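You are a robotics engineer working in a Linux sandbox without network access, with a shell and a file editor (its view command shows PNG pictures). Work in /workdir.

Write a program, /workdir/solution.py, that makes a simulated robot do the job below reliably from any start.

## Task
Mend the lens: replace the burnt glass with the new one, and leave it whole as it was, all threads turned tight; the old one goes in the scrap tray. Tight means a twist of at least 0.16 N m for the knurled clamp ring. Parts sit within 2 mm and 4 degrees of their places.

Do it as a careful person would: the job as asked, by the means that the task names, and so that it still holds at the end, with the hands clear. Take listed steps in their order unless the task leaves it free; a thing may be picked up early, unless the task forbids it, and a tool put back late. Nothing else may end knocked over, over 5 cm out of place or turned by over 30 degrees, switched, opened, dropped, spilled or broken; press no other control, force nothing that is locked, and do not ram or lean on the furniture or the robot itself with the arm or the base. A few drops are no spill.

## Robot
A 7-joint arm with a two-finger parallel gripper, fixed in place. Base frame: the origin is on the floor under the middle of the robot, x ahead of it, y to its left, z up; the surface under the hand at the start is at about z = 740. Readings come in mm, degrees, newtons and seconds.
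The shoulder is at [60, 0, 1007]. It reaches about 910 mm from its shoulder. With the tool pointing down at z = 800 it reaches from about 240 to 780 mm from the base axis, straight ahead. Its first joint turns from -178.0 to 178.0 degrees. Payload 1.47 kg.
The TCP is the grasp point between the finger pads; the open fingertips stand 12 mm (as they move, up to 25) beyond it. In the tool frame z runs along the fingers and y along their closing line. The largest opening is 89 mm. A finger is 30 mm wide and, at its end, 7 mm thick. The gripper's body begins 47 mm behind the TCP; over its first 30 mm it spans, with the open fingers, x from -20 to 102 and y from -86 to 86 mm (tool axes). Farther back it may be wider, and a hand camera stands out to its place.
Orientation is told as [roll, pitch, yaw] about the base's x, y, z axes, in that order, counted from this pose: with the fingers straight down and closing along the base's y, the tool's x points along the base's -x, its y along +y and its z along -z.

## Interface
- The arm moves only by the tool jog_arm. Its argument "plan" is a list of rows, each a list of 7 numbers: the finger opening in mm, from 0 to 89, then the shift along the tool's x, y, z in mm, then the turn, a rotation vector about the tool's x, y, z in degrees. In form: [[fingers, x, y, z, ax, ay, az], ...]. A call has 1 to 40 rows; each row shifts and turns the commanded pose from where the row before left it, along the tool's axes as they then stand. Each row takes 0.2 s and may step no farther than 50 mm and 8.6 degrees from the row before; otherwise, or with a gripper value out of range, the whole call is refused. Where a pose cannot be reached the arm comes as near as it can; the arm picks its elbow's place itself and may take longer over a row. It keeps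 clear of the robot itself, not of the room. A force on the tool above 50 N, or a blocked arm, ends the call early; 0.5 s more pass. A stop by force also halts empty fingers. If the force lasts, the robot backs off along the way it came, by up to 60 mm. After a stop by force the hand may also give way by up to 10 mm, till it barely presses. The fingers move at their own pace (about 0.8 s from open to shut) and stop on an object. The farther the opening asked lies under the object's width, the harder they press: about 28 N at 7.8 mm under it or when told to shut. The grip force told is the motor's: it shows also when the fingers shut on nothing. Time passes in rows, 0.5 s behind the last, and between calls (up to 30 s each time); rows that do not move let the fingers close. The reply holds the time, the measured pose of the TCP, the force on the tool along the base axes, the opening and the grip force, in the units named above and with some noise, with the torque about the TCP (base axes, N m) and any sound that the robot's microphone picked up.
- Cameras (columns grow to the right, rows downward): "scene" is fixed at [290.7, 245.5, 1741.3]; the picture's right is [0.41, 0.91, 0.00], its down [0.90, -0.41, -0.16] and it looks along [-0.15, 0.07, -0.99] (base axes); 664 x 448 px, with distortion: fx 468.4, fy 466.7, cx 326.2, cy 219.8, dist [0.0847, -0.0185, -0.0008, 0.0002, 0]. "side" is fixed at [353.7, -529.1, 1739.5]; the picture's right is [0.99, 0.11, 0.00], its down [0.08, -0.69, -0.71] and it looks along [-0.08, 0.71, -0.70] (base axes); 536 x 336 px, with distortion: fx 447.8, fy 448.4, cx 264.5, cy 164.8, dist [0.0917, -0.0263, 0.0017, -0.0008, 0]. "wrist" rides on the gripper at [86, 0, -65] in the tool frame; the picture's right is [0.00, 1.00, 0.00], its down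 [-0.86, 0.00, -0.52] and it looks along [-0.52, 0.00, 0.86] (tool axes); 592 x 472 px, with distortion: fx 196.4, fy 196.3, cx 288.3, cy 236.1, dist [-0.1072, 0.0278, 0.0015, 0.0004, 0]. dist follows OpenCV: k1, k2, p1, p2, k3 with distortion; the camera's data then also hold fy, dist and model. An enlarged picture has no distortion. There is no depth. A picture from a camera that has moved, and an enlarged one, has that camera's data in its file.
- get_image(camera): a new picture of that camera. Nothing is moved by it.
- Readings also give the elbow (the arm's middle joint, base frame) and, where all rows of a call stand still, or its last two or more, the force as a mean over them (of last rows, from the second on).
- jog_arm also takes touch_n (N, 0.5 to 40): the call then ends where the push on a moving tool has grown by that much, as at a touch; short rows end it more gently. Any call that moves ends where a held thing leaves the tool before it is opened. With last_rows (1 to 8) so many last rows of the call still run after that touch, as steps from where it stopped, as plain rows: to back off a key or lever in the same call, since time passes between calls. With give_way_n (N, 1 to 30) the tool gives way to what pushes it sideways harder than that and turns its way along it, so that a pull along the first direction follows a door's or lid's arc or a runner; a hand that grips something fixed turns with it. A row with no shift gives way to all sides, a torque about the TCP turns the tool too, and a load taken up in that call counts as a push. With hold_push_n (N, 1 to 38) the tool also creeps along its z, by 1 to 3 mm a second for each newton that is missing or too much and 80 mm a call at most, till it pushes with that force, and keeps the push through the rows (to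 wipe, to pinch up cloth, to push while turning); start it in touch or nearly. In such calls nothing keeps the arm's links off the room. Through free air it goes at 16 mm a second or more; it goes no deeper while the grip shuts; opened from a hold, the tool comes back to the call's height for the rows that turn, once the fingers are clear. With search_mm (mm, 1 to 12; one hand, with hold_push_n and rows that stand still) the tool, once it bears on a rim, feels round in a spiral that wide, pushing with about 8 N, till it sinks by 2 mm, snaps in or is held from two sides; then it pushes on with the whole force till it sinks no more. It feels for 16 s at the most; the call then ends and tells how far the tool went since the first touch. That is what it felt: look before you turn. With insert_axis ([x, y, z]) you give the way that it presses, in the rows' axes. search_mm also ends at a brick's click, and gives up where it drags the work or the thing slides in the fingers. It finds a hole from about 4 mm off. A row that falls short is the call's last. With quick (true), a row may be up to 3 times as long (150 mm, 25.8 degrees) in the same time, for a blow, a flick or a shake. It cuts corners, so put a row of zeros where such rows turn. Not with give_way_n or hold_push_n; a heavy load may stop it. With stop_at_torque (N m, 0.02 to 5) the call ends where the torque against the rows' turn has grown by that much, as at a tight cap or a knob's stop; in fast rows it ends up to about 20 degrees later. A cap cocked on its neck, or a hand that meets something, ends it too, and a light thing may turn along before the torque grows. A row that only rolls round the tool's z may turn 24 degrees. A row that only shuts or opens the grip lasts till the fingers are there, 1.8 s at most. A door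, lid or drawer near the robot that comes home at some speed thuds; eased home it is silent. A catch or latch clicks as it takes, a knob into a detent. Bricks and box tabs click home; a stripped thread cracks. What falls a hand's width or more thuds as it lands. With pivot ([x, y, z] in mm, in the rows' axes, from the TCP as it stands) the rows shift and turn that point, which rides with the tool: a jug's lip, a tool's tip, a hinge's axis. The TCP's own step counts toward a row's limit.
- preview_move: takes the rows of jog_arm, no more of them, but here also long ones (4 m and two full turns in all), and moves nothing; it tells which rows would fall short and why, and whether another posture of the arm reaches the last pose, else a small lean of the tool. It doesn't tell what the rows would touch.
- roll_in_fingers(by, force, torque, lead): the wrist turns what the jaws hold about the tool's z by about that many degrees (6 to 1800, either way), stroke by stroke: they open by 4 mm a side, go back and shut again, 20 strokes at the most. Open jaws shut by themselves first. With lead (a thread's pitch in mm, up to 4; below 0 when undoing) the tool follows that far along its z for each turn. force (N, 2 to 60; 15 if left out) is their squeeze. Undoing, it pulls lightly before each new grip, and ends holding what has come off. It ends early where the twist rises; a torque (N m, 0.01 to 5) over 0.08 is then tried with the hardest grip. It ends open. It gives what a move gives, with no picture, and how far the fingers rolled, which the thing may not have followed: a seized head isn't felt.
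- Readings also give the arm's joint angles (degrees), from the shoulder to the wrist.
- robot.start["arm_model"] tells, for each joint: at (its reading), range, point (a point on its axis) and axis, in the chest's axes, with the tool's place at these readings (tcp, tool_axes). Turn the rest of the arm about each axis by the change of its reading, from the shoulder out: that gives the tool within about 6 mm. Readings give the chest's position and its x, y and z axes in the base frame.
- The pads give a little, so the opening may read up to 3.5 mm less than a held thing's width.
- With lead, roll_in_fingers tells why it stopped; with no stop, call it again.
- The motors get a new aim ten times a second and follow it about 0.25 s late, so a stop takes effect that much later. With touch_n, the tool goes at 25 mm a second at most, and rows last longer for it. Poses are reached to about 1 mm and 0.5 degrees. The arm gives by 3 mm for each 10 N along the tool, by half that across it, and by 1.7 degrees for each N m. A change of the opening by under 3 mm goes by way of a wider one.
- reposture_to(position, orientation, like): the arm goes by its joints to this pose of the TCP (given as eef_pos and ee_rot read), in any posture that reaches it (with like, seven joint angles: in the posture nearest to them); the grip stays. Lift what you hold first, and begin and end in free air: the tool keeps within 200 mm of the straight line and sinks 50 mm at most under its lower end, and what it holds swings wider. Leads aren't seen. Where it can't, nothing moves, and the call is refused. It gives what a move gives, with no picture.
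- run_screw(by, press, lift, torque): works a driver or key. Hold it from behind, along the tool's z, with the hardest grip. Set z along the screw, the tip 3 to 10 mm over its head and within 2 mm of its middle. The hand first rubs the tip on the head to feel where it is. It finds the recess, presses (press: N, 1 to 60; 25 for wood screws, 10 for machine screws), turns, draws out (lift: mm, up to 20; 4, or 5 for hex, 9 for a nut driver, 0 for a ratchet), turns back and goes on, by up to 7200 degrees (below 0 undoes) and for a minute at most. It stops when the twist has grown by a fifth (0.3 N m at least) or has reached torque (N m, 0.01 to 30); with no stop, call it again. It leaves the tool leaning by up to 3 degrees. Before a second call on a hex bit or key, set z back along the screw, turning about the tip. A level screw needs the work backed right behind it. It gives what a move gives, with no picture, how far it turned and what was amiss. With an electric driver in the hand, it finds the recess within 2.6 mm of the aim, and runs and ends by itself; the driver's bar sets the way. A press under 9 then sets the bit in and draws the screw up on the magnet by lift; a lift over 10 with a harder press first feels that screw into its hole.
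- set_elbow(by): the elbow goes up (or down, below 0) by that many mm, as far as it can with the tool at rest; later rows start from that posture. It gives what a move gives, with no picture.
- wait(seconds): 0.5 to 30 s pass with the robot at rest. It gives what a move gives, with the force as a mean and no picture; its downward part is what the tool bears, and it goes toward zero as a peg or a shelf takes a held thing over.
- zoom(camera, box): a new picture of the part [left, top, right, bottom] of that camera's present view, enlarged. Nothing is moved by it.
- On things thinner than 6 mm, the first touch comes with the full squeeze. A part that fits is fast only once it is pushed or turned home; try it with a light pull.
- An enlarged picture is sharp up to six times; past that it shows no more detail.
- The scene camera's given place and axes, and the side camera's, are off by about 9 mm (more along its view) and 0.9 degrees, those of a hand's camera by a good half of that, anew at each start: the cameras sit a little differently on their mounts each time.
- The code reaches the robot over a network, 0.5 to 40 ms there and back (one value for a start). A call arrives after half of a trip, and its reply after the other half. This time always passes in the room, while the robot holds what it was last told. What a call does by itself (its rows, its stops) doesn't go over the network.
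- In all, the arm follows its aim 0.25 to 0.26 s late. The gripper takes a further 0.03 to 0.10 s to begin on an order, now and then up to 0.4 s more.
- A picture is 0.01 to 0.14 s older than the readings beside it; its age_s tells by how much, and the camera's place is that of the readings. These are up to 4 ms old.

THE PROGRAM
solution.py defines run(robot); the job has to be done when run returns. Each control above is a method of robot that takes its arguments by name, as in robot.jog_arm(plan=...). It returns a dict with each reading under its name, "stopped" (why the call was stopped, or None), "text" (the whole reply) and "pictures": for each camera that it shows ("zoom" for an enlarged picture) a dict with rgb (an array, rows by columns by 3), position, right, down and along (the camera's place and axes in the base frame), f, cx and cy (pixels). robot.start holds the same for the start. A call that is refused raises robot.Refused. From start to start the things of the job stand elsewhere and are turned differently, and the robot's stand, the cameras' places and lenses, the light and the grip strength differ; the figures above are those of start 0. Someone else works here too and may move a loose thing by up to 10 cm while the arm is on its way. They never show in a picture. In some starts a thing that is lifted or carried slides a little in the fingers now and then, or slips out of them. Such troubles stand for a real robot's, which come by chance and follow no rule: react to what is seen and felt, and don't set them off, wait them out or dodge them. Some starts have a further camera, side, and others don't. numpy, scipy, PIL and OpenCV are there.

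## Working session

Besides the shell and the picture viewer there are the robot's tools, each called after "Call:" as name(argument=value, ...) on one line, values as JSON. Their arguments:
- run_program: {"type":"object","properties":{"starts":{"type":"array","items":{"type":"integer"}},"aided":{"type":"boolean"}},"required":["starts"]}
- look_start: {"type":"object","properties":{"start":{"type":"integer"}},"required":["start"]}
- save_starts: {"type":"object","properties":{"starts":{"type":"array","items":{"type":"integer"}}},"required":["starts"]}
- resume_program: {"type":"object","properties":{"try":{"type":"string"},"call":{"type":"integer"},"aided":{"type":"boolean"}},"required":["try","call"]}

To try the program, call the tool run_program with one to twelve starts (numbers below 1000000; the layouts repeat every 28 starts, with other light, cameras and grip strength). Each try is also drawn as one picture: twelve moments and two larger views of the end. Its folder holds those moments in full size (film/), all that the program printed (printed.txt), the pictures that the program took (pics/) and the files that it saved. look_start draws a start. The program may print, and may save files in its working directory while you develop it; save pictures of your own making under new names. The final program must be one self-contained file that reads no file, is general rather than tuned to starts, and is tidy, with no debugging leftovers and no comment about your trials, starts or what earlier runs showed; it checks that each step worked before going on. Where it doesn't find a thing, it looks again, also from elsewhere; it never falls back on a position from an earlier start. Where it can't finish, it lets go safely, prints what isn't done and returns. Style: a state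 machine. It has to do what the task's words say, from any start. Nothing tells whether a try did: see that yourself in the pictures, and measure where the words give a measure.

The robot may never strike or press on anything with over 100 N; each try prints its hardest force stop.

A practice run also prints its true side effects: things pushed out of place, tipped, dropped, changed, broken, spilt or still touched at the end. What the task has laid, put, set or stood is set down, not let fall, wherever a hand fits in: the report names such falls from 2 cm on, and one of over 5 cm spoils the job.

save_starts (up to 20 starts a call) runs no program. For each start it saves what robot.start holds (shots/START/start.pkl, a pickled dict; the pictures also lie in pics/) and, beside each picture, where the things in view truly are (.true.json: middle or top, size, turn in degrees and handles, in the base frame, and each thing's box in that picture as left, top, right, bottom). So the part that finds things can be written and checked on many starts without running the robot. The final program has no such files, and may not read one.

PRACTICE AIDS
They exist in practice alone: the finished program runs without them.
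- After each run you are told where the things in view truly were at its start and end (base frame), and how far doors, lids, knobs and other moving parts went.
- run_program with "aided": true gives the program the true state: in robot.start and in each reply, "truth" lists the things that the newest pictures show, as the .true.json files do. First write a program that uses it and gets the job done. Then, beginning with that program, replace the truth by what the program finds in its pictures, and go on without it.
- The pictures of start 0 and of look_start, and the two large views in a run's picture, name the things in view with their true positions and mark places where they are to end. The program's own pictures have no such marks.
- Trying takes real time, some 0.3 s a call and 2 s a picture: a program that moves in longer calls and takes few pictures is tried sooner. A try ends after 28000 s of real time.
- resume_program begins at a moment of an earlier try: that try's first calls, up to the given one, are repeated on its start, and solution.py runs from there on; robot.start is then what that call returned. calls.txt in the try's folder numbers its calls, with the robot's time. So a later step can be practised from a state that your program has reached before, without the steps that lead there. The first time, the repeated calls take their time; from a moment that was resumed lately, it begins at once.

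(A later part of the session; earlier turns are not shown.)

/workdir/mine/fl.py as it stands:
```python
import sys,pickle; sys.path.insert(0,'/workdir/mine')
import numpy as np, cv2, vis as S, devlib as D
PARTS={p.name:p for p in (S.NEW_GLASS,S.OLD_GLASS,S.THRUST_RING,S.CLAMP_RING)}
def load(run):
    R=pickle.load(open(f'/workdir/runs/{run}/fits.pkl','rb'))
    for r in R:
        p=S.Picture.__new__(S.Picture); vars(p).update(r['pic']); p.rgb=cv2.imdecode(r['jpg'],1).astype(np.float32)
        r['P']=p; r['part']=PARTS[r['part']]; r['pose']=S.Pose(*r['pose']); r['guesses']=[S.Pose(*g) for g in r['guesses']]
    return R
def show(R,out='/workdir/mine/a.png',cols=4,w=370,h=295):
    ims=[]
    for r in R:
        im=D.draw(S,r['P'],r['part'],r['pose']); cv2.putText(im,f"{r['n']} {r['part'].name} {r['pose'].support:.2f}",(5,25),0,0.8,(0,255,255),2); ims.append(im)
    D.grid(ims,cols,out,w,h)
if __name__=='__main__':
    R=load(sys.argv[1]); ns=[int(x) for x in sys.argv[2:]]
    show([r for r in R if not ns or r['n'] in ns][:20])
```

```bash
cd /workdir/mine && sed -n '225,245p;283,354p' ../runs/027_start120/log.txt | cut -c1-200
```

```text
  145 jog_ {'rows': 1, 'g': 0.0, 'd': [0.0, 1.4, 0.0, -0.5, 0.1, 0.4]} t282.2 p[364.8, 405.5, 843.0] r[-0.1, 0.8, -116.1] F[0.8, -0.2, -0.2] Mz0.0 w46.0 g28.5 j7 -41.8 
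      TRUTH new glass [363.0, 407.0, 821.0] -> [365.0, 406.0, 821.0] tilt 1 yaw -47.0
  146 jog_ {'rows': 1, 'g': 0.0, 'd': [0.3, -1.1, -0.3, -0.1, -0.1, -0.1]} t282.9 p[363.8, 406.7, 843.8] r[0.2, 0.3, -116.1] F[0.4, -0.9, 0.2] Mz0.02 w46.0 g27.4 j7 -41.2 
  147 jog_ {'touch_n': 4.0, 'rows': 13, 'g': 0.0, 'd': [-0.1, -0.0, 12.5, 0.0, 0.0, 0.0]} t285.8 p[364.9, 406.1, 835.6] r[0.1, 0.4, -116.1] F[0.3, 0.0, 0.5] Mz0.0 w46.0 g27.9 j7 -41.7 stopped in row 1
      TRUTH new glass [364.0, 407.0, 822.0] -> [365.0, 406.0, 814.0] tilt 0 yaw -47.0
  148 jog_ {'rows': 1, 'g': 0.0, 'd': [-0.3, -0.9, -0.4, 0.1, 0.3, 0.0]} t286.6 p[363.4, 406.7, 836.4] r[0.4, 1.0, -116.1] F[-0.3, -0.2, -0.4] Mz-0.01 w46.0 g27.8 j7 -41.6 
  149 jog_ {'rows': 1, 'g': 0.0, 'd': [-0.2, 0.7, 0.4, 0.4, -0.3, -0.0]} t287.3 p[364.5, 405.8, 836.2] r[-0.1, 0.8, -116.1] F[0.1, -0.2, -0.3] Mz0.01 w46.0 g27.8 j7 -41.9 
  150 jog_ {'rows': 1, 'g': 0.0, 'd': [0.1, -0.7, 0.2, -0.1, -0.1, 0.0]} t288.1 p[364.6, 406.9, 836.2] r[0.1, 0.3, -116.1] F[-1.1, -0.1, 0.1] Mz-0.02 w46.0 g27.7 j7 -41.4 
  151 jog_ {'rows': 1, 'g': 0.0, 'd': [-0.9, -0.3, 0.2, 0.1, 0.4, 0.0]} t288.8 p[363.2, 405.7, 836.1] r[0.0, 0.9, -116.1] F[2.1, -0.2, -0.3] Mz0.01 w46.0 g27.8 j7 -41.8 
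      TRUTH new glass [365.0, 407.0, 814.0] -> [363.0, 406.0, 814.0] tilt 1 yaw -47.0
  152 jog_ {'rows': 1, 'g': 0.0, 'd': [0.8, 0.4, 0.1, -0.0, -0.2, 0.0]} t289.5 p[363.3, 405.7, 836.1] r[-0.1, 0.8, -116.1] F[-0.2, -0.7, 0.3] Mz0.01 w46.0 g27.9 j7 -41.8 
  153 jog_ {'rows': 1, 'g': 0.0, 'd': [0.7, 0.3, 0.1, -0.1, -0.1, 0.0]} t290.3 p[363.2, 406.8, 836.2] r[0.3, 0.3, -116.2] F[2.1, -0.3, 0.0] Mz0.0 w46.0 g27.4 j7 -41.2 
  154 jog_ {'rows': 1, 'g': 0.0, 'd': [-0.2, 0.9, 0.2, 0.3, 0.4, -0.1]} t291.0 p[363.4, 406.5, 836.0] r[-0.3, 0.6, -116.2] F[0.2, -0.8, -1.1] Mz0.01 w46.0 g27.8 j7 -41.7 
  155 jog_ {'rows': 2, 'g': 60.0, 'd': [0.0, 0.0, 0.0, 0.0, 0.0, 0.0]} t292.3 p[363.6, 407.4, 836.0] r[-0.3, 0.6, -116.2] F[0.37, 0.07, -0.13] Mz0.04 w60.0 g0.1 j7 -41.6 
  156 jog_ {'rows': 6, 'g': 60.0, 'd': [-0.0, -0.0, -38.5, 0.0, 0.0, -0.0]} t294.1 p[364.7, 406.6, 873.9] r[-0.3, 0.6, -116.2] F[-0.2, -0.4, 0.1] Mz0.03 w60.0 g0.0 j7 -39.1 
STATE check new glass LENS cpu 22
  157 zoom {'camera': 'wrist', 'box': [206, 203, 351, 318]}
    FIT new glass top [362.7  406.   818.79] tilt 0.3 sup 0.74 like True dguess [-0.8 -0.9 -2.2] cpu 0.4 err [-1.3 -1.  -2.7] ttilt 0
  158 zoom {'camera': 'wrist', 'box': [177, 180, 380, 341]}
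    FIT new glass top [363.66 407.6  820.26] tilt 0.7 sup 0.85 like True dguess [ 0.2  0.7 -0.8] cpu 0.4 err [-0.4  0.5 -1.2] ttilt 0
PRINT The new glass is fitted to the lens.
STATE approach clamp ring LENS cpu 24
  179 jog_ {'rows': 2, 'g': 74.0, 'd': [0.0, 0.0, 0.0, 0.0, 0.0, 0.0]} t322.9 p[362.9, 405.5, 883.7] r[0.4, 0.6, -116.3] F[0.06, 0.04, 0.11] Mz0.0 w73.9 g0.0 j7 -37.0 
  180 jog_ {'rows': 14, 'g': 74.0, 'd': [-135.6, 58.0, 59.9, 0.4, -0.6, 0.1]} t326.3 p[355.6, 259.9, 824.5] r[0.2, 0.1, -116.3] F[0.2, 0.4, 0.4] Mz0.01 w73.9 g0.0 j7 -50.7 
  181 zoom {'camera': 'wrist', 'box': [200, 191, 360, 319]}
    FIT clamp ring top [341.45 257.28 797.27] tilt 40.0 sup 0.64 like True dguess [-13.6  -1.1  25.5] cpu 0.3 err [-81.3  -8.4  29. ] ttilt 0
  182 zoom {'camera': 'wrist', 'box': [173, 169, 387, 340]}
    FIT clamp ring top [365.9  253.77 792.59] tilt 19.7 sup 0.07 like False dguess [10.9 -4.6 20.8] cpu 0.1 err [-58.8 -18.2  21.5] ttilt 0
    FIT clamp ring top [360.16 227.18 778.3 ] tilt 13.9 sup 0.09 like False dguess [  5.1 -31.2   6.5] cpu 0.3 err [-66.  -45.6   6.8] ttilt 0
    FIT clamp ring top [372.82 242.29 755.17] tilt 161.4 sup 0.11 like False dguess [ 17.8 -16.1  15.4] cpu 0.6 err [-61.  -34.2  14.3] ttilt 0
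    FIT clamp ring top [348.93 196.58 765.07] tilt 89.6 sup 0.07 like False dguess [-22.1 -61.8  -4.7] cpu 0.3 err [-70.4 -64.5   9. ] ttilt 0
    FIT clamp ring top [364.16 248.87 790.69] tilt 33.9 sup 0.07 like False dguess [-0.1 -9.5  7.5] cpu 0.4 err [-57.  -22.8  21.4] ttilt 0
    FIT clamp ring top [362.72 244.36 762.17] tilt 124.1 sup 0.08 like False dguess [ -1.5 -14.1   5.2] cpu 0.4 err [-54.1 -27.   15.2] ttilt 0
STATE approach clamp ring LENS cpu 26
  183 preview_move {'rows': 3, 'g': 74.0, 'd': [-40.6, -19.3, 11.8, -10.9, 38.4, 3.8]}
  184 jog_ {'rows': 9, 'g': 74.0, 'd': [-38.1, -20.0, -24.8, -10.9, 38.4, 3.8]} t331.3 p[319.2, 232.6, 835.6] r[11.6, 38.5, -116.3] F[0.31, -0.02, -0.39] Mz-0.02 w73.9 g0.2 j7 -109.8 
  185 zoom {'camera': 'wrist', 'box': [197, 188, 360, 318]}
    FIT clamp ring top [345.12 244.83 798.42] tilt 39.2 sup 0.01 like False dguess [  3.7 -12.4   1.1] cpu 0.1 err [-77.3 -21.4  30. ] ttilt 0
  186 zoom {'camera': 'wrist', 'box': [169, 166, 388, 341]}
    FIT clamp ring top [351.3  285.19 795.43] tilt 38.0 sup 0.06 like True dguess [ 9.9 27.9 -1.8] cpu 0.1 err [-71.7  19.1  26.8] ttilt 0
    FIT clamp ring top [371.5  285.56 789.1 ] tilt 20.3 sup 0.05 like True dguess [22.8 20.9  3.6] cpu 0.4 err [-64.   12.9  18.1] ttilt 0
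    FIT clamp ring top [350.12 284.17 767.12] tilt 161.2 sup 0.04 like True dguess [ 1.5 19.6 13.6] cpu 0.4 err [-74.8  11.8  26.3] ttilt 0
    FIT clamp ring top [377.07 283.38 786.96] tilt 86.7 sup 0.00 like False dguess [12.4 18.8  3.5] cpu 0.1 err [-68.9  11.5  30. ] ttilt 0
    FIT clamp ring top [397.72 270.9  783.03] tilt 32.6 sup 0.20 like True dguess [ 39.9   6.3 -13.9] cpu 0.5 err [-40.8  -3.   13.5] ttilt 0
    FIT clamp ring top [344.31 267.45 770.32] tilt 128.3 sup 0.03 like True dguess [-13.5   2.8  -0.4] cpu 0.5 err [-77.9   4.3  24.2] ttilt 0
STATE search clamp ring ASIDE cpu 28
  187 jog_ {'rows': 2, 'g': 89.0, 'd': [0.0, 0.0, 0.0, 0.0, 0.0, 0.0]} t334.7 p[319.2, 232.7, 835.6] r[11.5, 38.5, -116.3] F[-0.3, -0.08, -0.16] Mz-0.01 w88.9 g0.1 j7 -109.8 
  188 jog_ {'rows': 5, 'g': 89.0, 'd': [46.2, 11.6, -56.9, -0.0, -0.0, -0.0]} t335.6 p[319.1, 232.2, 848.0] r[11.6, 38.5, -116.3] F[0.2, 0.2, 0.6] Mz0.02 w88.9 g0.1 j7 -105.2 out of reach, approached 
  189 get_image {'camera': 'wrist'}
  190 zoom {'camera': 'wrist', 'box': [261, 151, 403, 264]}
    FIT clamp ring top [430.76 273.18 772.08] tilt 1.0 sup 0.80 like True dguess [2.7 0.5 0.3] cpu 0.4 err [1.  0.  0.1] ttilt 0
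    BENCH ('plate', ([364.0, 407.0], 46.5)) ('card', ([515.0, 508.0], 46.5)) ('tray', ([498.0, 185.0], 129.0)) ('pad', ([232.0, 509.0], 45.0))
STATE approach clamp ring ASIDE cpu 32
  191 jog_ {'rows': 2, 'g': 74.0, 'd': [0.0, 0.0, 0.0, 0.0, 0.0, 0.0]} t340.3 p[318.9, 232.3, 847.5] r[11.5, 38.5, -116.3] F[0.08, 0.18, -0.2] Mz0.01 w73.8 g0.1 j7 -105.3 
  192 jog_ {'rows': 17, 'g': 74.0, 'd': [58.7, 100.5, 24.3, 9.7, -38.7, -45.0]} t344.2 p[431.7, 272.2, 822.3] r[0.0, -0.2, -75.5] F[0.5, 1.1, -0.3] Mz0.01 w73.8 g0.1 j7 -92.7 
  193 zoom {'camera': 'wrist', 'box': [198, 188, 361, 319]}
    FIT clamp ring top [429.61 272.76 771.77] tilt 0.8 sup 0.67 like True dguess [-1.5 -0.3 -0. ] cpu 0.6 err [-0.3 -0.4 -0.2] ttilt 0
  194 zoom {'camera': 'wrist', 'box': [170, 166, 389, 341]}
    FIT clamp ring top [429.83 272.66 771.82] tilt 0.9 sup 0.66 like True dguess [-1.3 -0.4  0. ] cpu 0.6 err [-0.  -0.5 -0.2] ttilt 0
    FIT clamp ring top [429.83 272.62 771.77] tilt 0.9 sup 0.66 like True dguess [-1.3 -0.4 -0. ] cpu 1.0 err [-0.  -0.6 -0.2] ttilt 0
    FIT clamp ring top [429.97 272.78 740.39] tilt 179.7 sup 0.41 like True dguess [-1.2 -0.2  0.6] cpu 1.0 err [-0.1 -0.3  0.4] ttilt 0
    FIT clamp ring top [429.04 276.35 772.11] tilt 79.3 sup 0.47 like True dguess [-18.1   3.3   2.3] cpu 1.0 err [  1.8 -12.1  13.2] ttilt 0
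    FIT clamp ring top [426.97 287.61 780.51] tilt 33.5 sup 0.35 like True dguess [-13.3  14.6  -2.7] cpu 0.5 err [-0.8  6.1 11.2] ttilt 0
    FIT clamp ring top [429.78 266.59 764.66] tilt 120.3 sup 0.24 like True dguess [-10.5  -6.4   7.7] cpu 0.5 err [-3.1  7.1 16.7] ttilt 0
PRINT The clamp ring is set aside.
STATE approach thrust ring LENS cpu 37
  195 jog_ {'rows': 2, 'g': 60.0, 'd': [0.0, 0.0, 0.0, 0.0, 0.0, 0.0]} t350.8 p[431.4, 272.3, 822.4] r[0.0, -0.2, -75.5] F[0.15, 0.08, 0.0] Mz0.01 w60.0 g0.0 j7 -92.7 
  196 jog_ {'rows': 14, 'g': 60.0, 'd': [146.8, -31.5, -64.2, -0.0, 0.2, -0.0]} t354.2 p[363.6, 408.2, 888.6] r[0.2, 0.2, -75.6] F[0.13, 0.08, -0.02] Mz0.0 w60.0 g0.0 j7 -73.1 
  197 zoom {'camera': 'wrist', 'box': [210, 202, 350, 313]}
    FIT thrust ring top [363.63 407.13 830.7 ] tilt 0.0 sup 0.86 like True dguess [-0.5  0.5 -0.1] cpu 0.1 err [-0.4  0.1 -0.8] ttilt 0
PRINT The thrust ring is fitted to the lens.
STATE approach clamp ring LENS cpu 38
  198 jog_ {'rows': 2, 'g': 74.0, 'd': [0.0, 0.0, 0.0, 0.0, 0.0, 0.0]} t355.5 p[363.6, 408.1, 888.6] r[0.2, 0.2, -75.6] F[-0.07, 0.17, 0.05] Mz-0.03 w74.2 g0.0 j7 -73.1 
  199 jog_ {'rows': 14, 'g': 74.0, 'd': [-147.8, 30.2, 65.2, 0.2, -0.2, -0.0]} t358.8 p[430.4, 270.5, 823.0] r[0.0, 0.2, -75.4] F[-1.1, -0.4, -0.3] Mz0.02 w74.2 g0.1 j7 -93.1 
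  200 zoom {'camera': 'wrist', 'box': [198, 187, 362, 317]}
    FIT clamp ring top [429.67 272.69 771.85] tilt 0.9 sup 0.67 like True dguess [-0.   0.1  0.1] cpu 0.7 err [-0.2 -0.5 -0.1] ttilt 0
  201 zoom {'camera': 'wrist', 'box': [170, 165, 389, 339]}
    FIT clamp ring top [429.71 272.7  771.95] tilt 0.8 sup 0.66 like True dguess [0.  0.1 0.1] cpu 0.5 err [-0.1 -0.5 -0.1] ttilt 0
    FIT clamp ring top [429.71 272.7  771.95] tilt 0.8 sup 0.66 like True dguess [0.  0.1 0.1] cpu 0.9 err [-0.1 -0.5 -0.1] ttilt 0
    FIT clamp ring top [429.86 272.87 740.54] tilt 179.7 sup 0.42 like True dguess [0.2 0.3 0.7] cpu 1.0 err [-0.2 -0.2  0.5] ttilt 0
    FIT clamp ring top [429.07 275.12 767.99] tilt 83.4 sup 0.45 like True dguess [-16.6   2.5  -1.8] cpu 1.1 err [  2.3 -13.4  10.2] ttilt 0
    FIT clamp ring top [426.53 287.39 780.76] tilt 35.9 sup 0.37 like True dguess [-12.3  14.8  -2.5] cpu 0.5 err [-0.1  5.6 11.8] ttilt 0
    FIT clamp ring top [428.92 269.93 768.7 ] tilt 117.4 sup 0.24 like True dguess [-10.   -2.6  11.7] cpu 0.5 err [-3.7 10.9 20.1] ttilt 0
STATE grasp clamp ring LENS cpu 43
  202 jog_ {'touch_n': 4.0, 'rows': 7, 'g': 74.0, 'd': [2.0, -0.1, 24.8, -0.0, -0.2, -0.0]} t366.2 p[429.7, 274.9, 797.5] r[-0.2, -0.4, -75.4] F[-1.1, 0.1, -0.6] Mz0.01 w74.2 g0.0 j7 -95.4 
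  203 jog_ {'touch_n': 4.0, 'rows': 7, 'g': 74.0, 'd': [-2.3, -0.5, 25.3, -0.2, 0.4, -0.0]} t368.2 p[429.4, 271.1, 772.5] r[-0.1, 0.1, -75.4] F[0.3, -0.7, -0.4] Mz-0.01 w74.2 g0.1 j7 -98.4 
  204 jog_ {'rows': 1, 'g': 74.0, 'd': [1.2, 0.7, 0.3, -0.1, -0.1, 0.0]} t368.9 p[429.5, 272.0, 772.6] r[-0.1, 0.1, -75.4] F[-0.5, 0.0, 0.3] Mz0.01 w74.2 g0.0 j7 -98.3 
  205 jog_ {'rows': 1, 'g': 74.0, 'd': [0.4, 0.4, 0.4, -0.1, -0.1, 0.0]} t369.7 p[429.4, 273.0, 771.5] r[-0.1, 0.1, -75.4] F[-0.6, 0.0, 0.0] Mz-0.02 w74.2 g0.1 j7 -98.3 
  206 jog_ {'rows': 1, 'g': 74.0, 'd': [-0.6, 0.2, -0.7, -0.1, -0.1, 0.0]} t370.4 p[429.2, 272.0, 772.5] r[0.4, 0.0, -75.4] F[0.5, -0.2, 0.7] Mz0.03 w74.2 g0.1 j7 -98.2 
  207 jog_ {'rows': 1, 'g': 74.0, 'd': [0.3, 0.7, 0.3, 0.4, 0.0, -0.0]} t371.1 p[430.8, 272.5, 772.6] r[-0.1, 0.1, -75.4] F[0.2, -0.5, -0.2] Mz0.0 w74.2 g0.0 j7 -98.3 
  208 jog_ {'rows': 1, 'g': 74.0, 'd': [0.2, -1.0, 0.4, -0.1, -0.1, 0.0]} t371.9 p[430.4, 272.6, 772.6] r[-0.1, 0.1, -75.4] F[0.8, 0.0, 0.0] Mz0.02 w74.2 g0.1 j7 -98.3 
  209 jog_ {'rows': 4, 'g': 0.0, 'd': [0.0, 0.0, 0.0, 0.0, 0.0, 0.0]} t373.8 p[430.6, 273.1, 772.6] r[-0.2, -0.2, -75.4] F[-0.18, 0.16, 0.03] Mz0.0 w58.7 g27.7 j7 -97.9 
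  210 jog_ {'touch_n': 7.0, 'rows': 9, 'g': 0.0, 'd': [-0.0, -0.0, -8.0, 0.0, 0.0, 0.0]} t376.1 p[429.8, 273.0, 781.0] r[-0.2, -0.2, -75.4] F[0.7, -0.2, -1.1] Mz0.01 w58.7 g27.9 j7 -96.8 
```

```bash
cd /workdir/mine && python3 - <<'E'
import fl
R=[r for r in fl.load('027_start120') if r['n'] in (181,193,157)]
fl.show(R,cols=3,w=592,h=472)
E
```

```text
(no output)
```

View /workdir/mine/a.png

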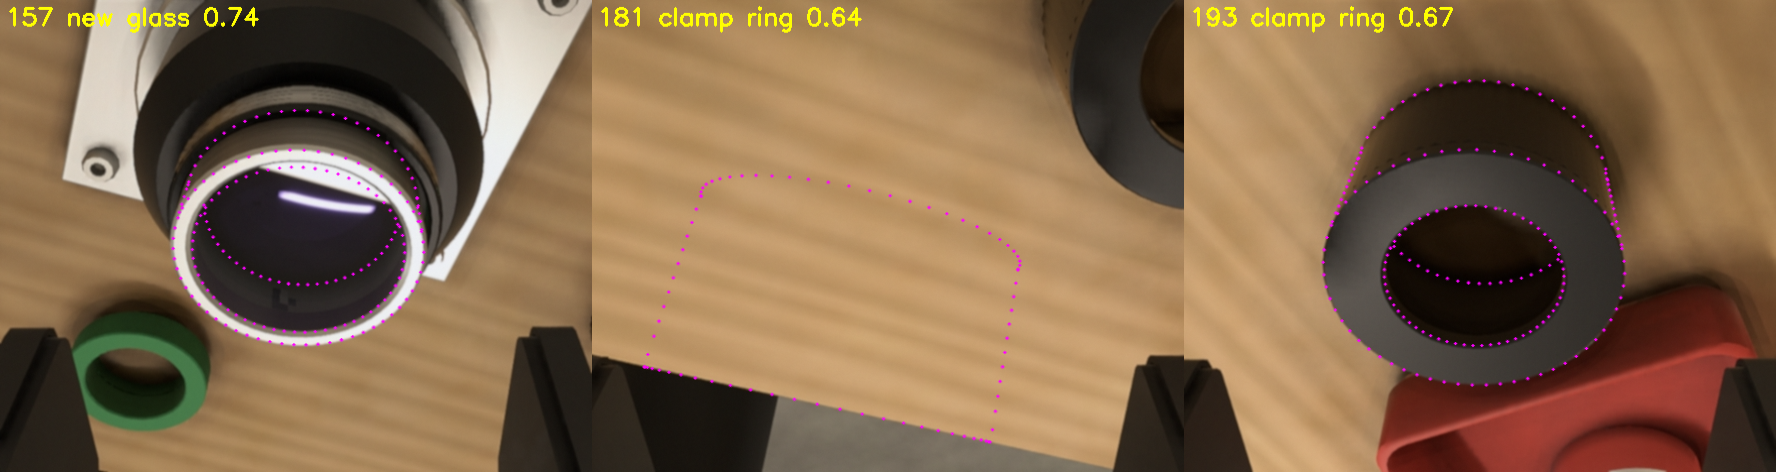

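```bash
cd /workdir/mine; cat build.sh; cat p1.py
```

```text
#!/bin/bash
cd /workdir/mine; cat p1.py p2.py p3.py p4.py > vis.py
if [ "$1" = final ]; then cp vis.py ../solution.py; else cat vis.py tail.py > ../solution.py; fi
python3 -c "import ast;ast.parse(open('/workdir/solution.py').read())"; python3 -m pyflakes vis.py 2>/dev/null; wc -l vis.py
"""Replaces the burnt cover glass of the scan lens.

The hand camera is first calibrated on the lens itself. Every part is then found by fitting
its rims to enlarged pictures: where it lies, how it sits in the fingers and how it ends up.
Lengths are in mm, angles in degrees, forces in N and torques in N m, all in the base frame.
"""
from collections import Counter
from contextlib import suppress
from dataclasses import dataclass
from enum import Enum, auto
from functools import lru_cache
from itertools import chain, product

import cv2
import numpy as np
from scipy.ndimage import maximum_filter1d
from scipy.optimize import least_squares
from scipy.spatial.transform import Rotation

UP = np.array([0.0, 0.0, 1.0])
NOMINAL_BENCH = 740.0


@dataclass(frozen=True)
class Part:
    """A round part. Its own origin is the middle of its top face, and z runs up its axis."""
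    name: str
    radius: float
    height: float
    seat: float      # height of its top over the bench when the lens is whole
    sunk: float      # how far it has to rise from there to be clear of the lens
    bite: float      # how far the fingertips reach down its side
    waist: float     # how far down the middle of its outer wall lies
    walls: tuple     # its body, as tubes: (inner radius, outer radius, low z, high z)
    rims: tuple      # its round edges: (radius, z, weight as seen from above, and from below)

    @property
    def is_glass(self):
        """A glass is the same either way up."""
        return self.walls == CELL_WALLS


PANE_DEPTH = 6.0
CELL_WALLS = ((19.5, 23.0, -15.0, 0.0),)
CELL_RIMS = ((23.0, -0.5, 1, 0.3), (19.5, -0.5, 1, 0.3), (23.0, -14.5, 0.3, 1), (19.5, -14.5, 0.3, 1))
NEW_GLASS = Part("new glass", 23.0, 15.0, 81.0, 5.0, 8.5, 7.5, CELL_WALLS, CELL_RIMS)
OLD_GLASS = Part("burnt glass", 23.0, 15.0, 81.0, 5.0, 8.5, 7.5, CELL_WALLS, CELL_RIMS)
THRUST_RING = Part("thrust ring", 23.0, 15.0, 91.0, 5.0, 8.0, 5.0,
                   ((16.0, 23.0, -10.0, 0.0), (16.0, 19.0, -15.0, -10.0)),
                   ((23.1, -0.6, 1, 1), (16.1, -0.6, 1, 1), (23.2, -9.5, 1, 1), (16.1, -14.5, 1, 1),
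                    (19.0, -14.5, 0.5, 1)))
CLAMP_RING = Part("clamp ring", 30.0, 32.0, 95.0, 28.0, 21.0, 16.0,
                  ((17.5, 30.0, -4.0, 0.0), (27.0, 30.0, -32.0, -4.0)),
                  ((29.9, -0.5, 1, 0.5), (17.9, -0.5, 1, 1), (30.2, -31.5, 0.3, 0), (29.7, -31.5, 0, 1),
                   (26.5, -31.5, 0.3, 1)))


def unit(v):
    return v / np.linalg.norm(v, axis=-1, keepdims=True)


def heading(angle):
    return np.array([np.cos(np.radians(angle)), np.sin(np.radians(angle)), 0.0])


def turn(rotvec):
    return Rotation.from_rotvec(rotvec, degrees=True).as_matrix()


def rotvec_of(rotation):
    return Rotation.from_matrix(rotation).as_rotvec(degrees=True)


def angle_between(a, b):
    return np.degrees(np.arccos(np.clip(a @ b, -1.0, 1.0)))


def angle_about(a, b, axis):
    """The turn about an axis from one vector to another, both at right angles to it."""
    return np.degrees(np.arctan2(np.cross(a, b) @ axis, a @ b))


def across(axis):
    """Two unit vectors at right angles to an axis and to each other."""
    first = unit(np.cross(axis, np.eye(3)[np.argmin(np.abs(axis))]))
    return first, np.cross(axis, first)


def spokes(axis, count):
    """Unit vectors evenly spread round an axis."""
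    first, second = across(axis)
    theta = np.linspace(0, 2 * np.pi, count, endpoint=False)[:, None]
    return np.cos(theta) * first + np.sin(theta) * second


def swing(a, b):
    """The shortest turn that takes one unit vector to another."""
    normal = np.cross(a, b)
    size = np.linalg.norm(normal)
    return turn(angle_between(a, b) * (normal / size if size > 1e-9 else across(a)[0]))


# ---------------------------------------------------------------------------- pictures

class Picture:
    """A picture and its camera. mount: the camera's shift and turn from its given pose."""

    def __init__(self, data, mount=np.zeros(6)):
        self.rgb = np.asarray(data["rgb"], np.float32)
        self.size = np.array(self.rgb.shape[1::-1])
        self.focal = np.array([data["f"], data.get("fy") or data["f"]], float)
        self.middle = np.array([data["cx"], data["cy"]], float)
        self.distortion = data.get("dist")
        self.given_place = np.array(data["position"], float)
        self.given_axes = np.array([data["right"], data["down"], data["along"]], float).T
        self.remount(mount)

    def remount(self, mount):
        self.place = self.given_place + self.given_axes @ mount[:3]
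        self.axes = self.given_axes @ turn(mount[3:])

    def project(self, points):
        ray = (points - self.place) @ self.axes
        flat = ray[..., :2] / np.maximum(ray[..., 2:], 1e-3)
        if self.distortion is not None:
            k1, k2, p1, p2, k3 = self.distortion
            x, y = np.moveaxis(np.clip(flat, -2.5, 2.5), -1, 0)
            r2 = x * x + y * y
            gain = 1 + r2 * (k1 + r2 * (k2 + r2 * k3))
            flat = np.stack([x * gain + 2 * p1 * x * y + p2 * (r2 + 2 * x * x),
                             y * gain + p1 * (r2 + 2 * y * y) + 2 * p2 * x * y], -1)
        return flat * self.focal + self.middle

    def shows(self, pixels, margin=1.0):
        return ((pixels >= margin) & (pixels <= self.size - 1 - margin)).all(-1)

    def pixels_per_mm(self, point):
        return self.focal[0] / ((point - self.place) @ self.axes[:, 2])


def sample(image, pixels):
    pixels = pixels.astype(np.float32)
    return cv2.remap(image, pixels[..., 0], pixels[..., 1], cv2.INTER_LINEAR,
                     borderMode=cv2.BORDER_REPLICATE)
```

```bash
cd /workdir/mine; cat p2.py
```

```text
# ---------------------------------------------------------------------------- colours from above

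def log_colours(rgb):
    """Redness, yellowness and brightness, as logarithms, so that a colour cast only shifts them."""
    logs = np.log(rgb + 4.0)
    return np.stack([logs[..., 0] - logs[..., 1], logs[..., 1] - logs[..., 2], logs[..., 1]], -1)


def bench_colour(picture):
    """The colour of the wooden bench in a wide picture."""
    colours = log_colours(picture.rgb[::3, ::3]).reshape(-1, 3)
    red, yellow, bright = colours.T
    warm = colours[(red > 0.08) & (red < 0.5) & (yellow > 0.22) & (yellow < 0.8) & (bright > 3.8)]
    if len(warm) < 50:
        return np.array([0.25, 0.42, 4.75])
    return np.median(warm[warm[:, 1] >= np.percentile(warm[:, 1], 40)], axis=0)


class TopView:
    """A picture redrawn as seen from straight above on a level plane, sorted by colour."""

    def __init__(self, picture, middle, half, z, step=2.0, wood=None, hidden=None):
        self.step, self.z = step, z
        ticks = np.arange(-half, half + step / 2, step)
        x, y = np.meshgrid(middle[0] + ticks, middle[1] + ticks)
        self.points = np.stack([x, y, np.full_like(x, z)], -1)
        pixels = picture.project(self.points)
        self.seen = picture.shows(pixels) & ((self.points - picture.place) @ picture.axes[:, 2] > 20)
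        if hidden is not None:
            self.seen &= sample(hidden, pixels) == 0
        wood = bench_colour(picture) if wood is None else wood
        red, yellow, self.bright = np.moveaxis(log_colours(sample(picture.rgb, pixels)) - wood, -1, 0)
        self.greyness = np.clip(-(0.2 * red + 0.32 * yellow) / 0.142, 0, 1) * (np.abs(red + 0.1) < 0.3)
        self.wood = self.seen & (np.abs(red) < 0.1) & (np.abs(yellow) < 0.15)
        self.grey = self.seen & (self.greyness > 0.55)
        self.red = self.seen & (red > 0.15) & (red - yellow > 0.45)
        self.green = self.seen & (red < -0.6)
        self.greenish = self.seen & (red < -0.4)
        self.dark = self.seen & (self.bright < -0.45) & (red < 0.3)

    def ring_mean(self, values, inner, outer):
        """At every place, the mean of the values between two radii round it."""
        reach = int(np.ceil(outer / self.step))
        radius = np.hypot(*np.mgrid[-reach:reach + 1, -reach:reach + 1]) * self.step
        kernel = ((radius >= inner) & (radius <= outer)).astype(np.float32)
        return cv2.filter2D(values.astype(np.float32), -1, kernel / kernel.sum(),
                            borderType=cv2.BORDER_CONSTANT)

    def peaks(self, score, least, count=4, apart=25.0):
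        """The places of the best scores, as (score, point), the best first."""
        score, found = score.copy(), []
        while len(found) < count and score.max() >= least:
            index = np.unravel_index(score.argmax(), score.shape)
            found.append((float(score[index]), self.points[index]))
            score[np.linalg.norm(self.points - self.points[index], axis=-1) < apart] = -np.inf
        return found

    def best_rectangle(self, inside, outside, size, near, reach, border=10.0):
        """The rectangle of that size, near a point, which best has `inside` within and `outside` round it.

        Gives its score (2 at best), its middle and the heading of its first side.
        """
        half = np.array(size) / 2
        cells, spare = int((np.linalg.norm(half) + border) / self.step) + 1, int(reach / self.step)
        dy, dx = np.mgrid[-cells:cells + 1, -cells:cells + 1] * self.step
        middle = tuple((near - self.points[0, 0])[:2] / self.step)
        patches = [cv2.getRectSubPix(values.astype(np.float32), (2 * (cells + spare) + 1,) * 2, middle)
                   for values in (inside, outside)]
        best = (-np.inf, None, None)
        for angle in np.arange(0, 90 if size[0] == size[1] else 180, 1.5):
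            cos, sin, _ = heading(angle)
            beyond = np.maximum(np.abs(dx * cos + dy * sin) - half[0], np.abs(dy * cos - dx * sin) - half[1])
            within = np.clip(0.5 - beyond / self.step, 0, 1)
            score = sum(cv2.matchTemplate(patch, (zone / zone.sum()).astype(np.float32), cv2.TM_CCORR)
                        for patch, zone in zip(patches, (within, (1 - within) * (beyond <= border))))
            row, column = np.unravel_index(score.argmax(), score.shape)
            if score[row, column] > best[0]:
                shift = (np.array([column, row]) - spare) * self.step
                best = (float(score[row, column]), np.append(near[:2] + shift, self.z), angle)
        return best


def spot_lens(picture, bench):
    """Places that look like the lens's top: a black ring round green and the amber of burnt glass."""
    z = bench + CLAMP_RING.seat
    along = picture.axes[:, 2]
    if along[2] > -0.2:
        return []
    view = TopView(picture, picture.place + along * (z - picture.place[2]) / along[2], 600, z, step=1.5)
    amber = view.seen & (view.greyness < 0.45) & ~view.greenish & ~view.red & (view.bright > -0.7)
    score = (view.ring_mean(view.dark, 20, 28) ** 2
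             * np.minimum(view.ring_mean(amber, 0, 15) / 0.25, 1)
             * np.minimum(0.3 + view.ring_mean(view.greenish, 0, 19) / 0.15, 1))
    return view.peaks(score, 0.3)


# ---------------------------------------------------------------------------- fitting rims

LEAST_SUPPORT = 0.42    # the share of a part's outline that must lie on edges where the part is expected
SURE_SUPPORT = 0.58     # and where it is not
CLEAR_SUPPORT = 0.75    # the share above which nothing else need be tried


@dataclass
class Pose:
    """Where a part is: the middle of its top face and its axis, with how well pictures bear it out."""
    centre: np.ndarray
    axis: np.ndarray
    support: float = 0.0

    @property
    def tilt(self):
        return angle_between(self.axis, UP)


def middle_of(part, pose):
    return pose.centre - part.height / 2 * pose.axis


def half_height(part, axis):
    return part.radius * np.hypot(axis[0], axis[1]) + part.height / 2 * abs(axis[2])


def foot_of(part, pose):
    """The point under a part's middle that is level with its lowest edge."""
    return middle_of(part, pose) - half_height(part, pose.axis) * UP


def resting(part, foot, axis):
    """The pose of a part with that foot and axis."""
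    return Pose(foot + half_height(part, axis) * UP + part.height / 2 * axis, axis)


def ways_to_lie(part, foot):
    """Sets of poses that a part may have come to rest in: upright, upside down, leaning and on its side."""
    def tilted(tilt, count):
        return [resting(part, foot, turn(tilt * spoke) @ UP) for spoke in spokes(UP, count)]

    ups = (1,) if part.is_glass else (1, -1)
    flat = [[resting(part, foot + lift * UP, up * UP) for lift in (0, 7)] + tilted(90 - 75 * up, 8) for up in ups]
    leaning = [tilted(90 - 55 * up, 10) + tilted(90 - 30 * up, 14) for up in ups]
    return flat + [tilted(90, 24)] + leaning


def is_edge_on(part, pose, eye):
    """Whether a part is seen so nearly from its side that any straight edge would pass for its rims."""
    return abs(unit(eye - middle_of(part, pose)) @ pose.axis) < 0.3


def outline(part, pose, eye, count=60):
    """The part's edges that an eye sees: offsets from its centre, tangents and weights."""
    frame = np.stack([*across(pose.axis), pose.axis], 1)
    eye = (eye - pose.centre) @ frame
    theta = np.linspace(0, 2 * np.pi, count, endpoint=False)
    cos, sin, zero = np.cos(theta), np.sin(theta), np.zeros(count)
    points = [np.stack([r * cos, r * sin, zero + z], 1) for r, z, _, _ in part.rims]
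    tangents = [np.stack([-sin, cos, zero], 1)] * len(part.rims)
    weights = [zero + (above if eye[2] > -part.height / 2 else below) for _, _, above, below in part.rims]
    off_axis = np.hypot(eye[0], eye[1])
    for _, outer, low, high in part.walls:
        if off_axis > 2 * outer:
            z = np.arange(low + 1.5, high - 1, 2.5)
            for side in (-1, 1):
                angle = np.arctan2(eye[1], eye[0]) + side * np.arccos(outer / off_axis)
                points.append(np.stack([0 * z + outer * np.cos(angle), 0 * z + outer * np.sin(angle), z], 1))
                tangents.append(np.tile(UP, (len(z), 1)))
                weights.append(0 * z + 0.3)
    points, tangents, weights = map(np.concatenate, (points, tangents, weights))
    rays = points[:, None] + unit(eye - points)[:, None] * np.arange(1.5, 66, 1.5)[:, None]
    radius, z = np.hypot(rays[..., 0], rays[..., 1]), rays[..., 2]
    free = weights > 0
    for inner, outer, low, high in part.walls:
        free &= ~((radius > inner + 0.3) & (radius < outer - 0.3) & (z > low + 0.2) & (z < high - 0.4)).any(1)
    return points[free] @ frame.T, tangents[free] @ frame.T, weights[free]


def image_normals(picture, points, tangents):
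    pixels = picture.project(points)
    along = picture.project(points + 0.1 * tangents) - pixels
    return pixels, unit(along + 1e-9)[:, ::-1] * [1, -1]


def contrast_image(picture, scale, blur):
    """The picture with its dark tones lifted, so that edges count alike in light and shade."""
    image = np.sqrt(picture.rgb + 4.0) * 16
    if scale < 1:
        image = cv2.resize(image, None, fx=scale, fy=scale, interpolation=cv2.INTER_AREA)
    return cv2.GaussianBlur(image, (0, 0), blur)


def slide_match(picture, part, guesses, reach):
    """Slides each guessed pose, level if it is seen from above, to where its outline best meets edges."""
    scale = min(1.0, 1.4 / picture.pixels_per_mm(guesses[0].centre))
    image = contrast_image(picture, scale, 0.8)
    gx, gy = (cv2.Sobel(image, -1, *order, ksize=3) / 8 for order in ((1, 0), (0, 1)))
    strength = np.array([np.linalg.norm(gx * np.cos(a) + gy * np.sin(a), axis=2)
                         for a in np.arange(8) * np.pi / 8])
    strength = np.maximum(strength - 0.6 * np.roll(strength, 4, axis=0), 0)
    strength = strength / (strength + 8.0)
    span = int(reach * scale * picture.pixels_per_mm(guesses[0].centre)) + 1
    pad = 2 * span + 1
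    strength = np.pad(strength, ((0, 0), (pad, pad), (pad, pad)))
    results = []
    for guess in guesses:
        offsets, tangents, weights = outline(part, guess, picture.place, 48)
        pixels, normals = image_normals(picture, guess.centre + offsets, tangents)
        corners = np.round((pixels + 0.5) * scale - 0.5).astype(int) + pad - span
        corners = np.clip(corners, 0, np.array(strength.shape[:0:-1]) - pad)
        channels = np.round(np.arctan2(normals[:, 1], normals[:, 0]) * 8 / np.pi).astype(int) % 8
        total = np.zeros((pad, pad), np.float32)
        for (x, y), channel, weight in zip(corners, channels, weights):
            total += weight * strength[channel, y:y + pad, x:x + pad]
        row, column = np.unravel_index(total.argmax(), total.shape)
        pixel = picture.project(guess.centre) + (np.array([column, row]) - span) / scale
        ray = picture.axes @ np.append((pixel - picture.middle) / picture.focal, 1)
        plane = UP if unit(ray)[2] < -0.45 else unit(ray)
        centre = picture.place + ray * ((guess.centre - picture.place) @ plane) / (ray @ plane)
        results.append(Pose(centre, guess.axis, total.max() / weights.sum()))
    return sorted(results, key=lambda pose: -pose.support)


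class Edges:
    """The edges of a picture nearest to a part's outline, within `reach` mm of it."""

    def __init__(self, picture, image, part, pose, reach):
        offsets, tangents, weights = outline(part, pose, picture.place)
        pixels, normals = image_normals(picture, pose.centre + offsets, tangents)
        self.picture, self.offsets, self.normals = picture, offsets, normals
        self.scale = picture.pixels_per_mm(pose.centre)
        steps = np.arange(-1, 1.001, 0.5 / max(reach * self.scale, 1.5))
        shifts = (np.arange(len(steps) + 4) - (len(steps) + 3) / 2) * 0.5
        colours = sample(image, pixels[:, None] + shifts[:, None] * normals[:, None])
        slope = np.linalg.norm(colours[:, 2:] - colours[:, :-2], axis=2)
        shifts, rows = shifts[1:-1], np.arange(len(pixels))
        crest = (slope[:, 1:-1] >= slope[:, :-2]) & (slope[:, 1:-1] >= slope[:, 2:])
        k = (slope[:, 1:-1] * crest * (1 - 0.4 * (shifts[1:-1] / shifts[-1]) ** 2)).argmax(1) + 1
        before, peak, after = slope[rows, k - 1], slope[rows, k], slope[rows, k + 1]
        shift = shifts[k] + np.clip(0.25 * (before - after) / np.minimum(before - 2 * peak + after, -1e-6), -0.5, 0.5)
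        self.pixels = pixels + shift[:, None] * normals
        clear = np.clip((peak - 2.0) / 8.0, 0, 1) * crest[rows, k - 1] * picture.shows(pixels, 3)
        self.weights = weights * clear
        self.support = (self.weights * (np.abs(shift) < max(0.35 * self.scale, 0.8))).sum() / weights.sum()

    def misses(self, centre, rotation=np.eye(3)):
        """How far, in mm, the outline at that pose lies from the edges."""
        gap = self.picture.project(centre + self.offsets @ rotation.T) - self.pixels
        return (gap * self.normals).sum(1) / self.scale * self.weights


def refine(picture, part, pose, level):
    """The pose, near the given one, whose outline lies on the picture's edges. level: its axis stays as it is."""
    image = contrast_image(picture, 1, 0.9)
    for reach in (1.5, 1.0, 0.7, 0.5):
        edges = Edges(picture, image, part, pose, reach)
        hinges = np.array(across(pose.axis)) * (not level)

        def misses(x):
            return np.append(edges.misses(pose.centre + x[:3], turn(x[3:] @ hinges)), 0.02 * x)

        x = least_squares(misses, np.zeros(5), loss="cauchy", f_scale=0.25 * reach, max_nfev=12).x
        pose = Pose(pose.centre + x[:3], turn(x[3:] @ hinges) @ pose.axis)
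    pose.support = Edges(picture, image, part, pose, 0.6).support
    return pose


def fit_part(picture, part, guesses, reach, level=False):
    """The best pose of a part in an enlarged picture, from guesses that are up to `reach` mm off."""
    def is_telling(pose):
        return reach <= 10 or not is_edge_on(part, pose, picture.place)

    guesses = list(filter(is_telling, guesses)) or guesses[:1]
    matches = [slide_match(picture, part, [match], 3)[0] for match in slide_match(picture, part, guesses, reach)[:3]]
    poses = [refine(picture, part, match, level) for match in matches]
    best = max(poses, key=lambda pose: pose.support)
    if 0.4 < best.support < CLEAR_SUPPORT:   # it may have caught the wrong one of two rims that lie close together
        poses += [refine(picture, part, Pose(best.centre + side * shift, best.axis), level)
                  for shift in (picture.axes * [2, 2, 4]).T for side in (-1, 1)]
    for pose in poses:
        pose.support *= is_telling(pose)
    return max(poses, key=lambda pose: pose.support)


def face_colours(picture, part, pose, radii, depth=0.0):
    """The colours, as log_colours gives them, along circles on the end of a part that faces the camera."""
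    middle = middle_of(part, pose)
    facing = pose.axis * np.sign((picture.place - middle) @ pose.axis)
    points = middle + (part.height / 2 - depth) * facing + np.multiply.outer(radii, spokes(facing, 36))
    return log_colours(sample(picture.rgb, picture.project(points))).reshape(-1, 3)


def looks_like(part, picture, pose, unknown):
    """Whether the thing at that pose has the colours of the part. unknown: it might be the other glass."""
    inner, outer, _, _ = part.walls[0 if (picture.place - pose.centre) @ pose.axis > 0 else -1]
    rim = np.median(face_colours(picture, part, pose, (inner + outer) / 2 + np.array([-0.5, 0.5])), axis=0)
    if part is THRUST_RING:
        return rim[0] < -0.3
    if part is CLAMP_RING:
        return abs(rim[0]) < 0.3 and rim[2] < 4.8
    red, yellow, _ = (face_colours(picture, part, pose, [7, 9, 11], PANE_DEPTH) - rim).T
    amber = np.percentile(red * (yellow > 0.15) * (red < 0.45), 65)
    right_pane = amber > 0.13 if part is OLD_GLASS else amber < 0.16
    return abs(rim[0]) < 0.3 and rim[2] > 4.3 and (right_pane or not unknown)


def solve_mount(pictures, poses, top):
    """The hand camera's error on its mount, and the lens's top, from views of the clamp ring.

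    poses: the ring as fitted in each picture alone. top: the height of the ring, as it was felt.
    A round thing seen from above cannot show a turn of the camera about the upright, so none is allowed.
    """
    upright = UP @ pictures[0].given_axes
    images = [contrast_image(picture, 1, 0.9) for picture in pictures]
    x = np.concatenate([np.zeros(6), np.mean([pose.centre for pose in poses], axis=0)])
    for reach in (0.7, 1.0, 0.7):
        edges = [Edges(picture, image, CLAMP_RING, pose, reach)
                 for picture, image, pose in zip(pictures, images, poses)]

        def misses(x):
            for picture in pictures:
                picture.remount(x[:6])
            priors = [x[:3] / 10, x[3:6] / 0.8, [100 * x[3:6] @ upright, 10 * (x[8] - top)]]
            return np.concatenate([e.misses(x[6:]) for e in edges] + priors)

        x = least_squares(misses, x).x
        x = least_squares(misses, x, loss="soft_l1", f_scale=0.15).x
        misses(x)
        poses = [Pose(x[6:], UP)] * len(pictures)
    support = np.mean([Edges(picture, image, CLAMP_RING, poses[0], 0.6).support
                       for picture, image in zip(pictures, images)])
    return x[:6], Pose(x[6:], UP, support)
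```

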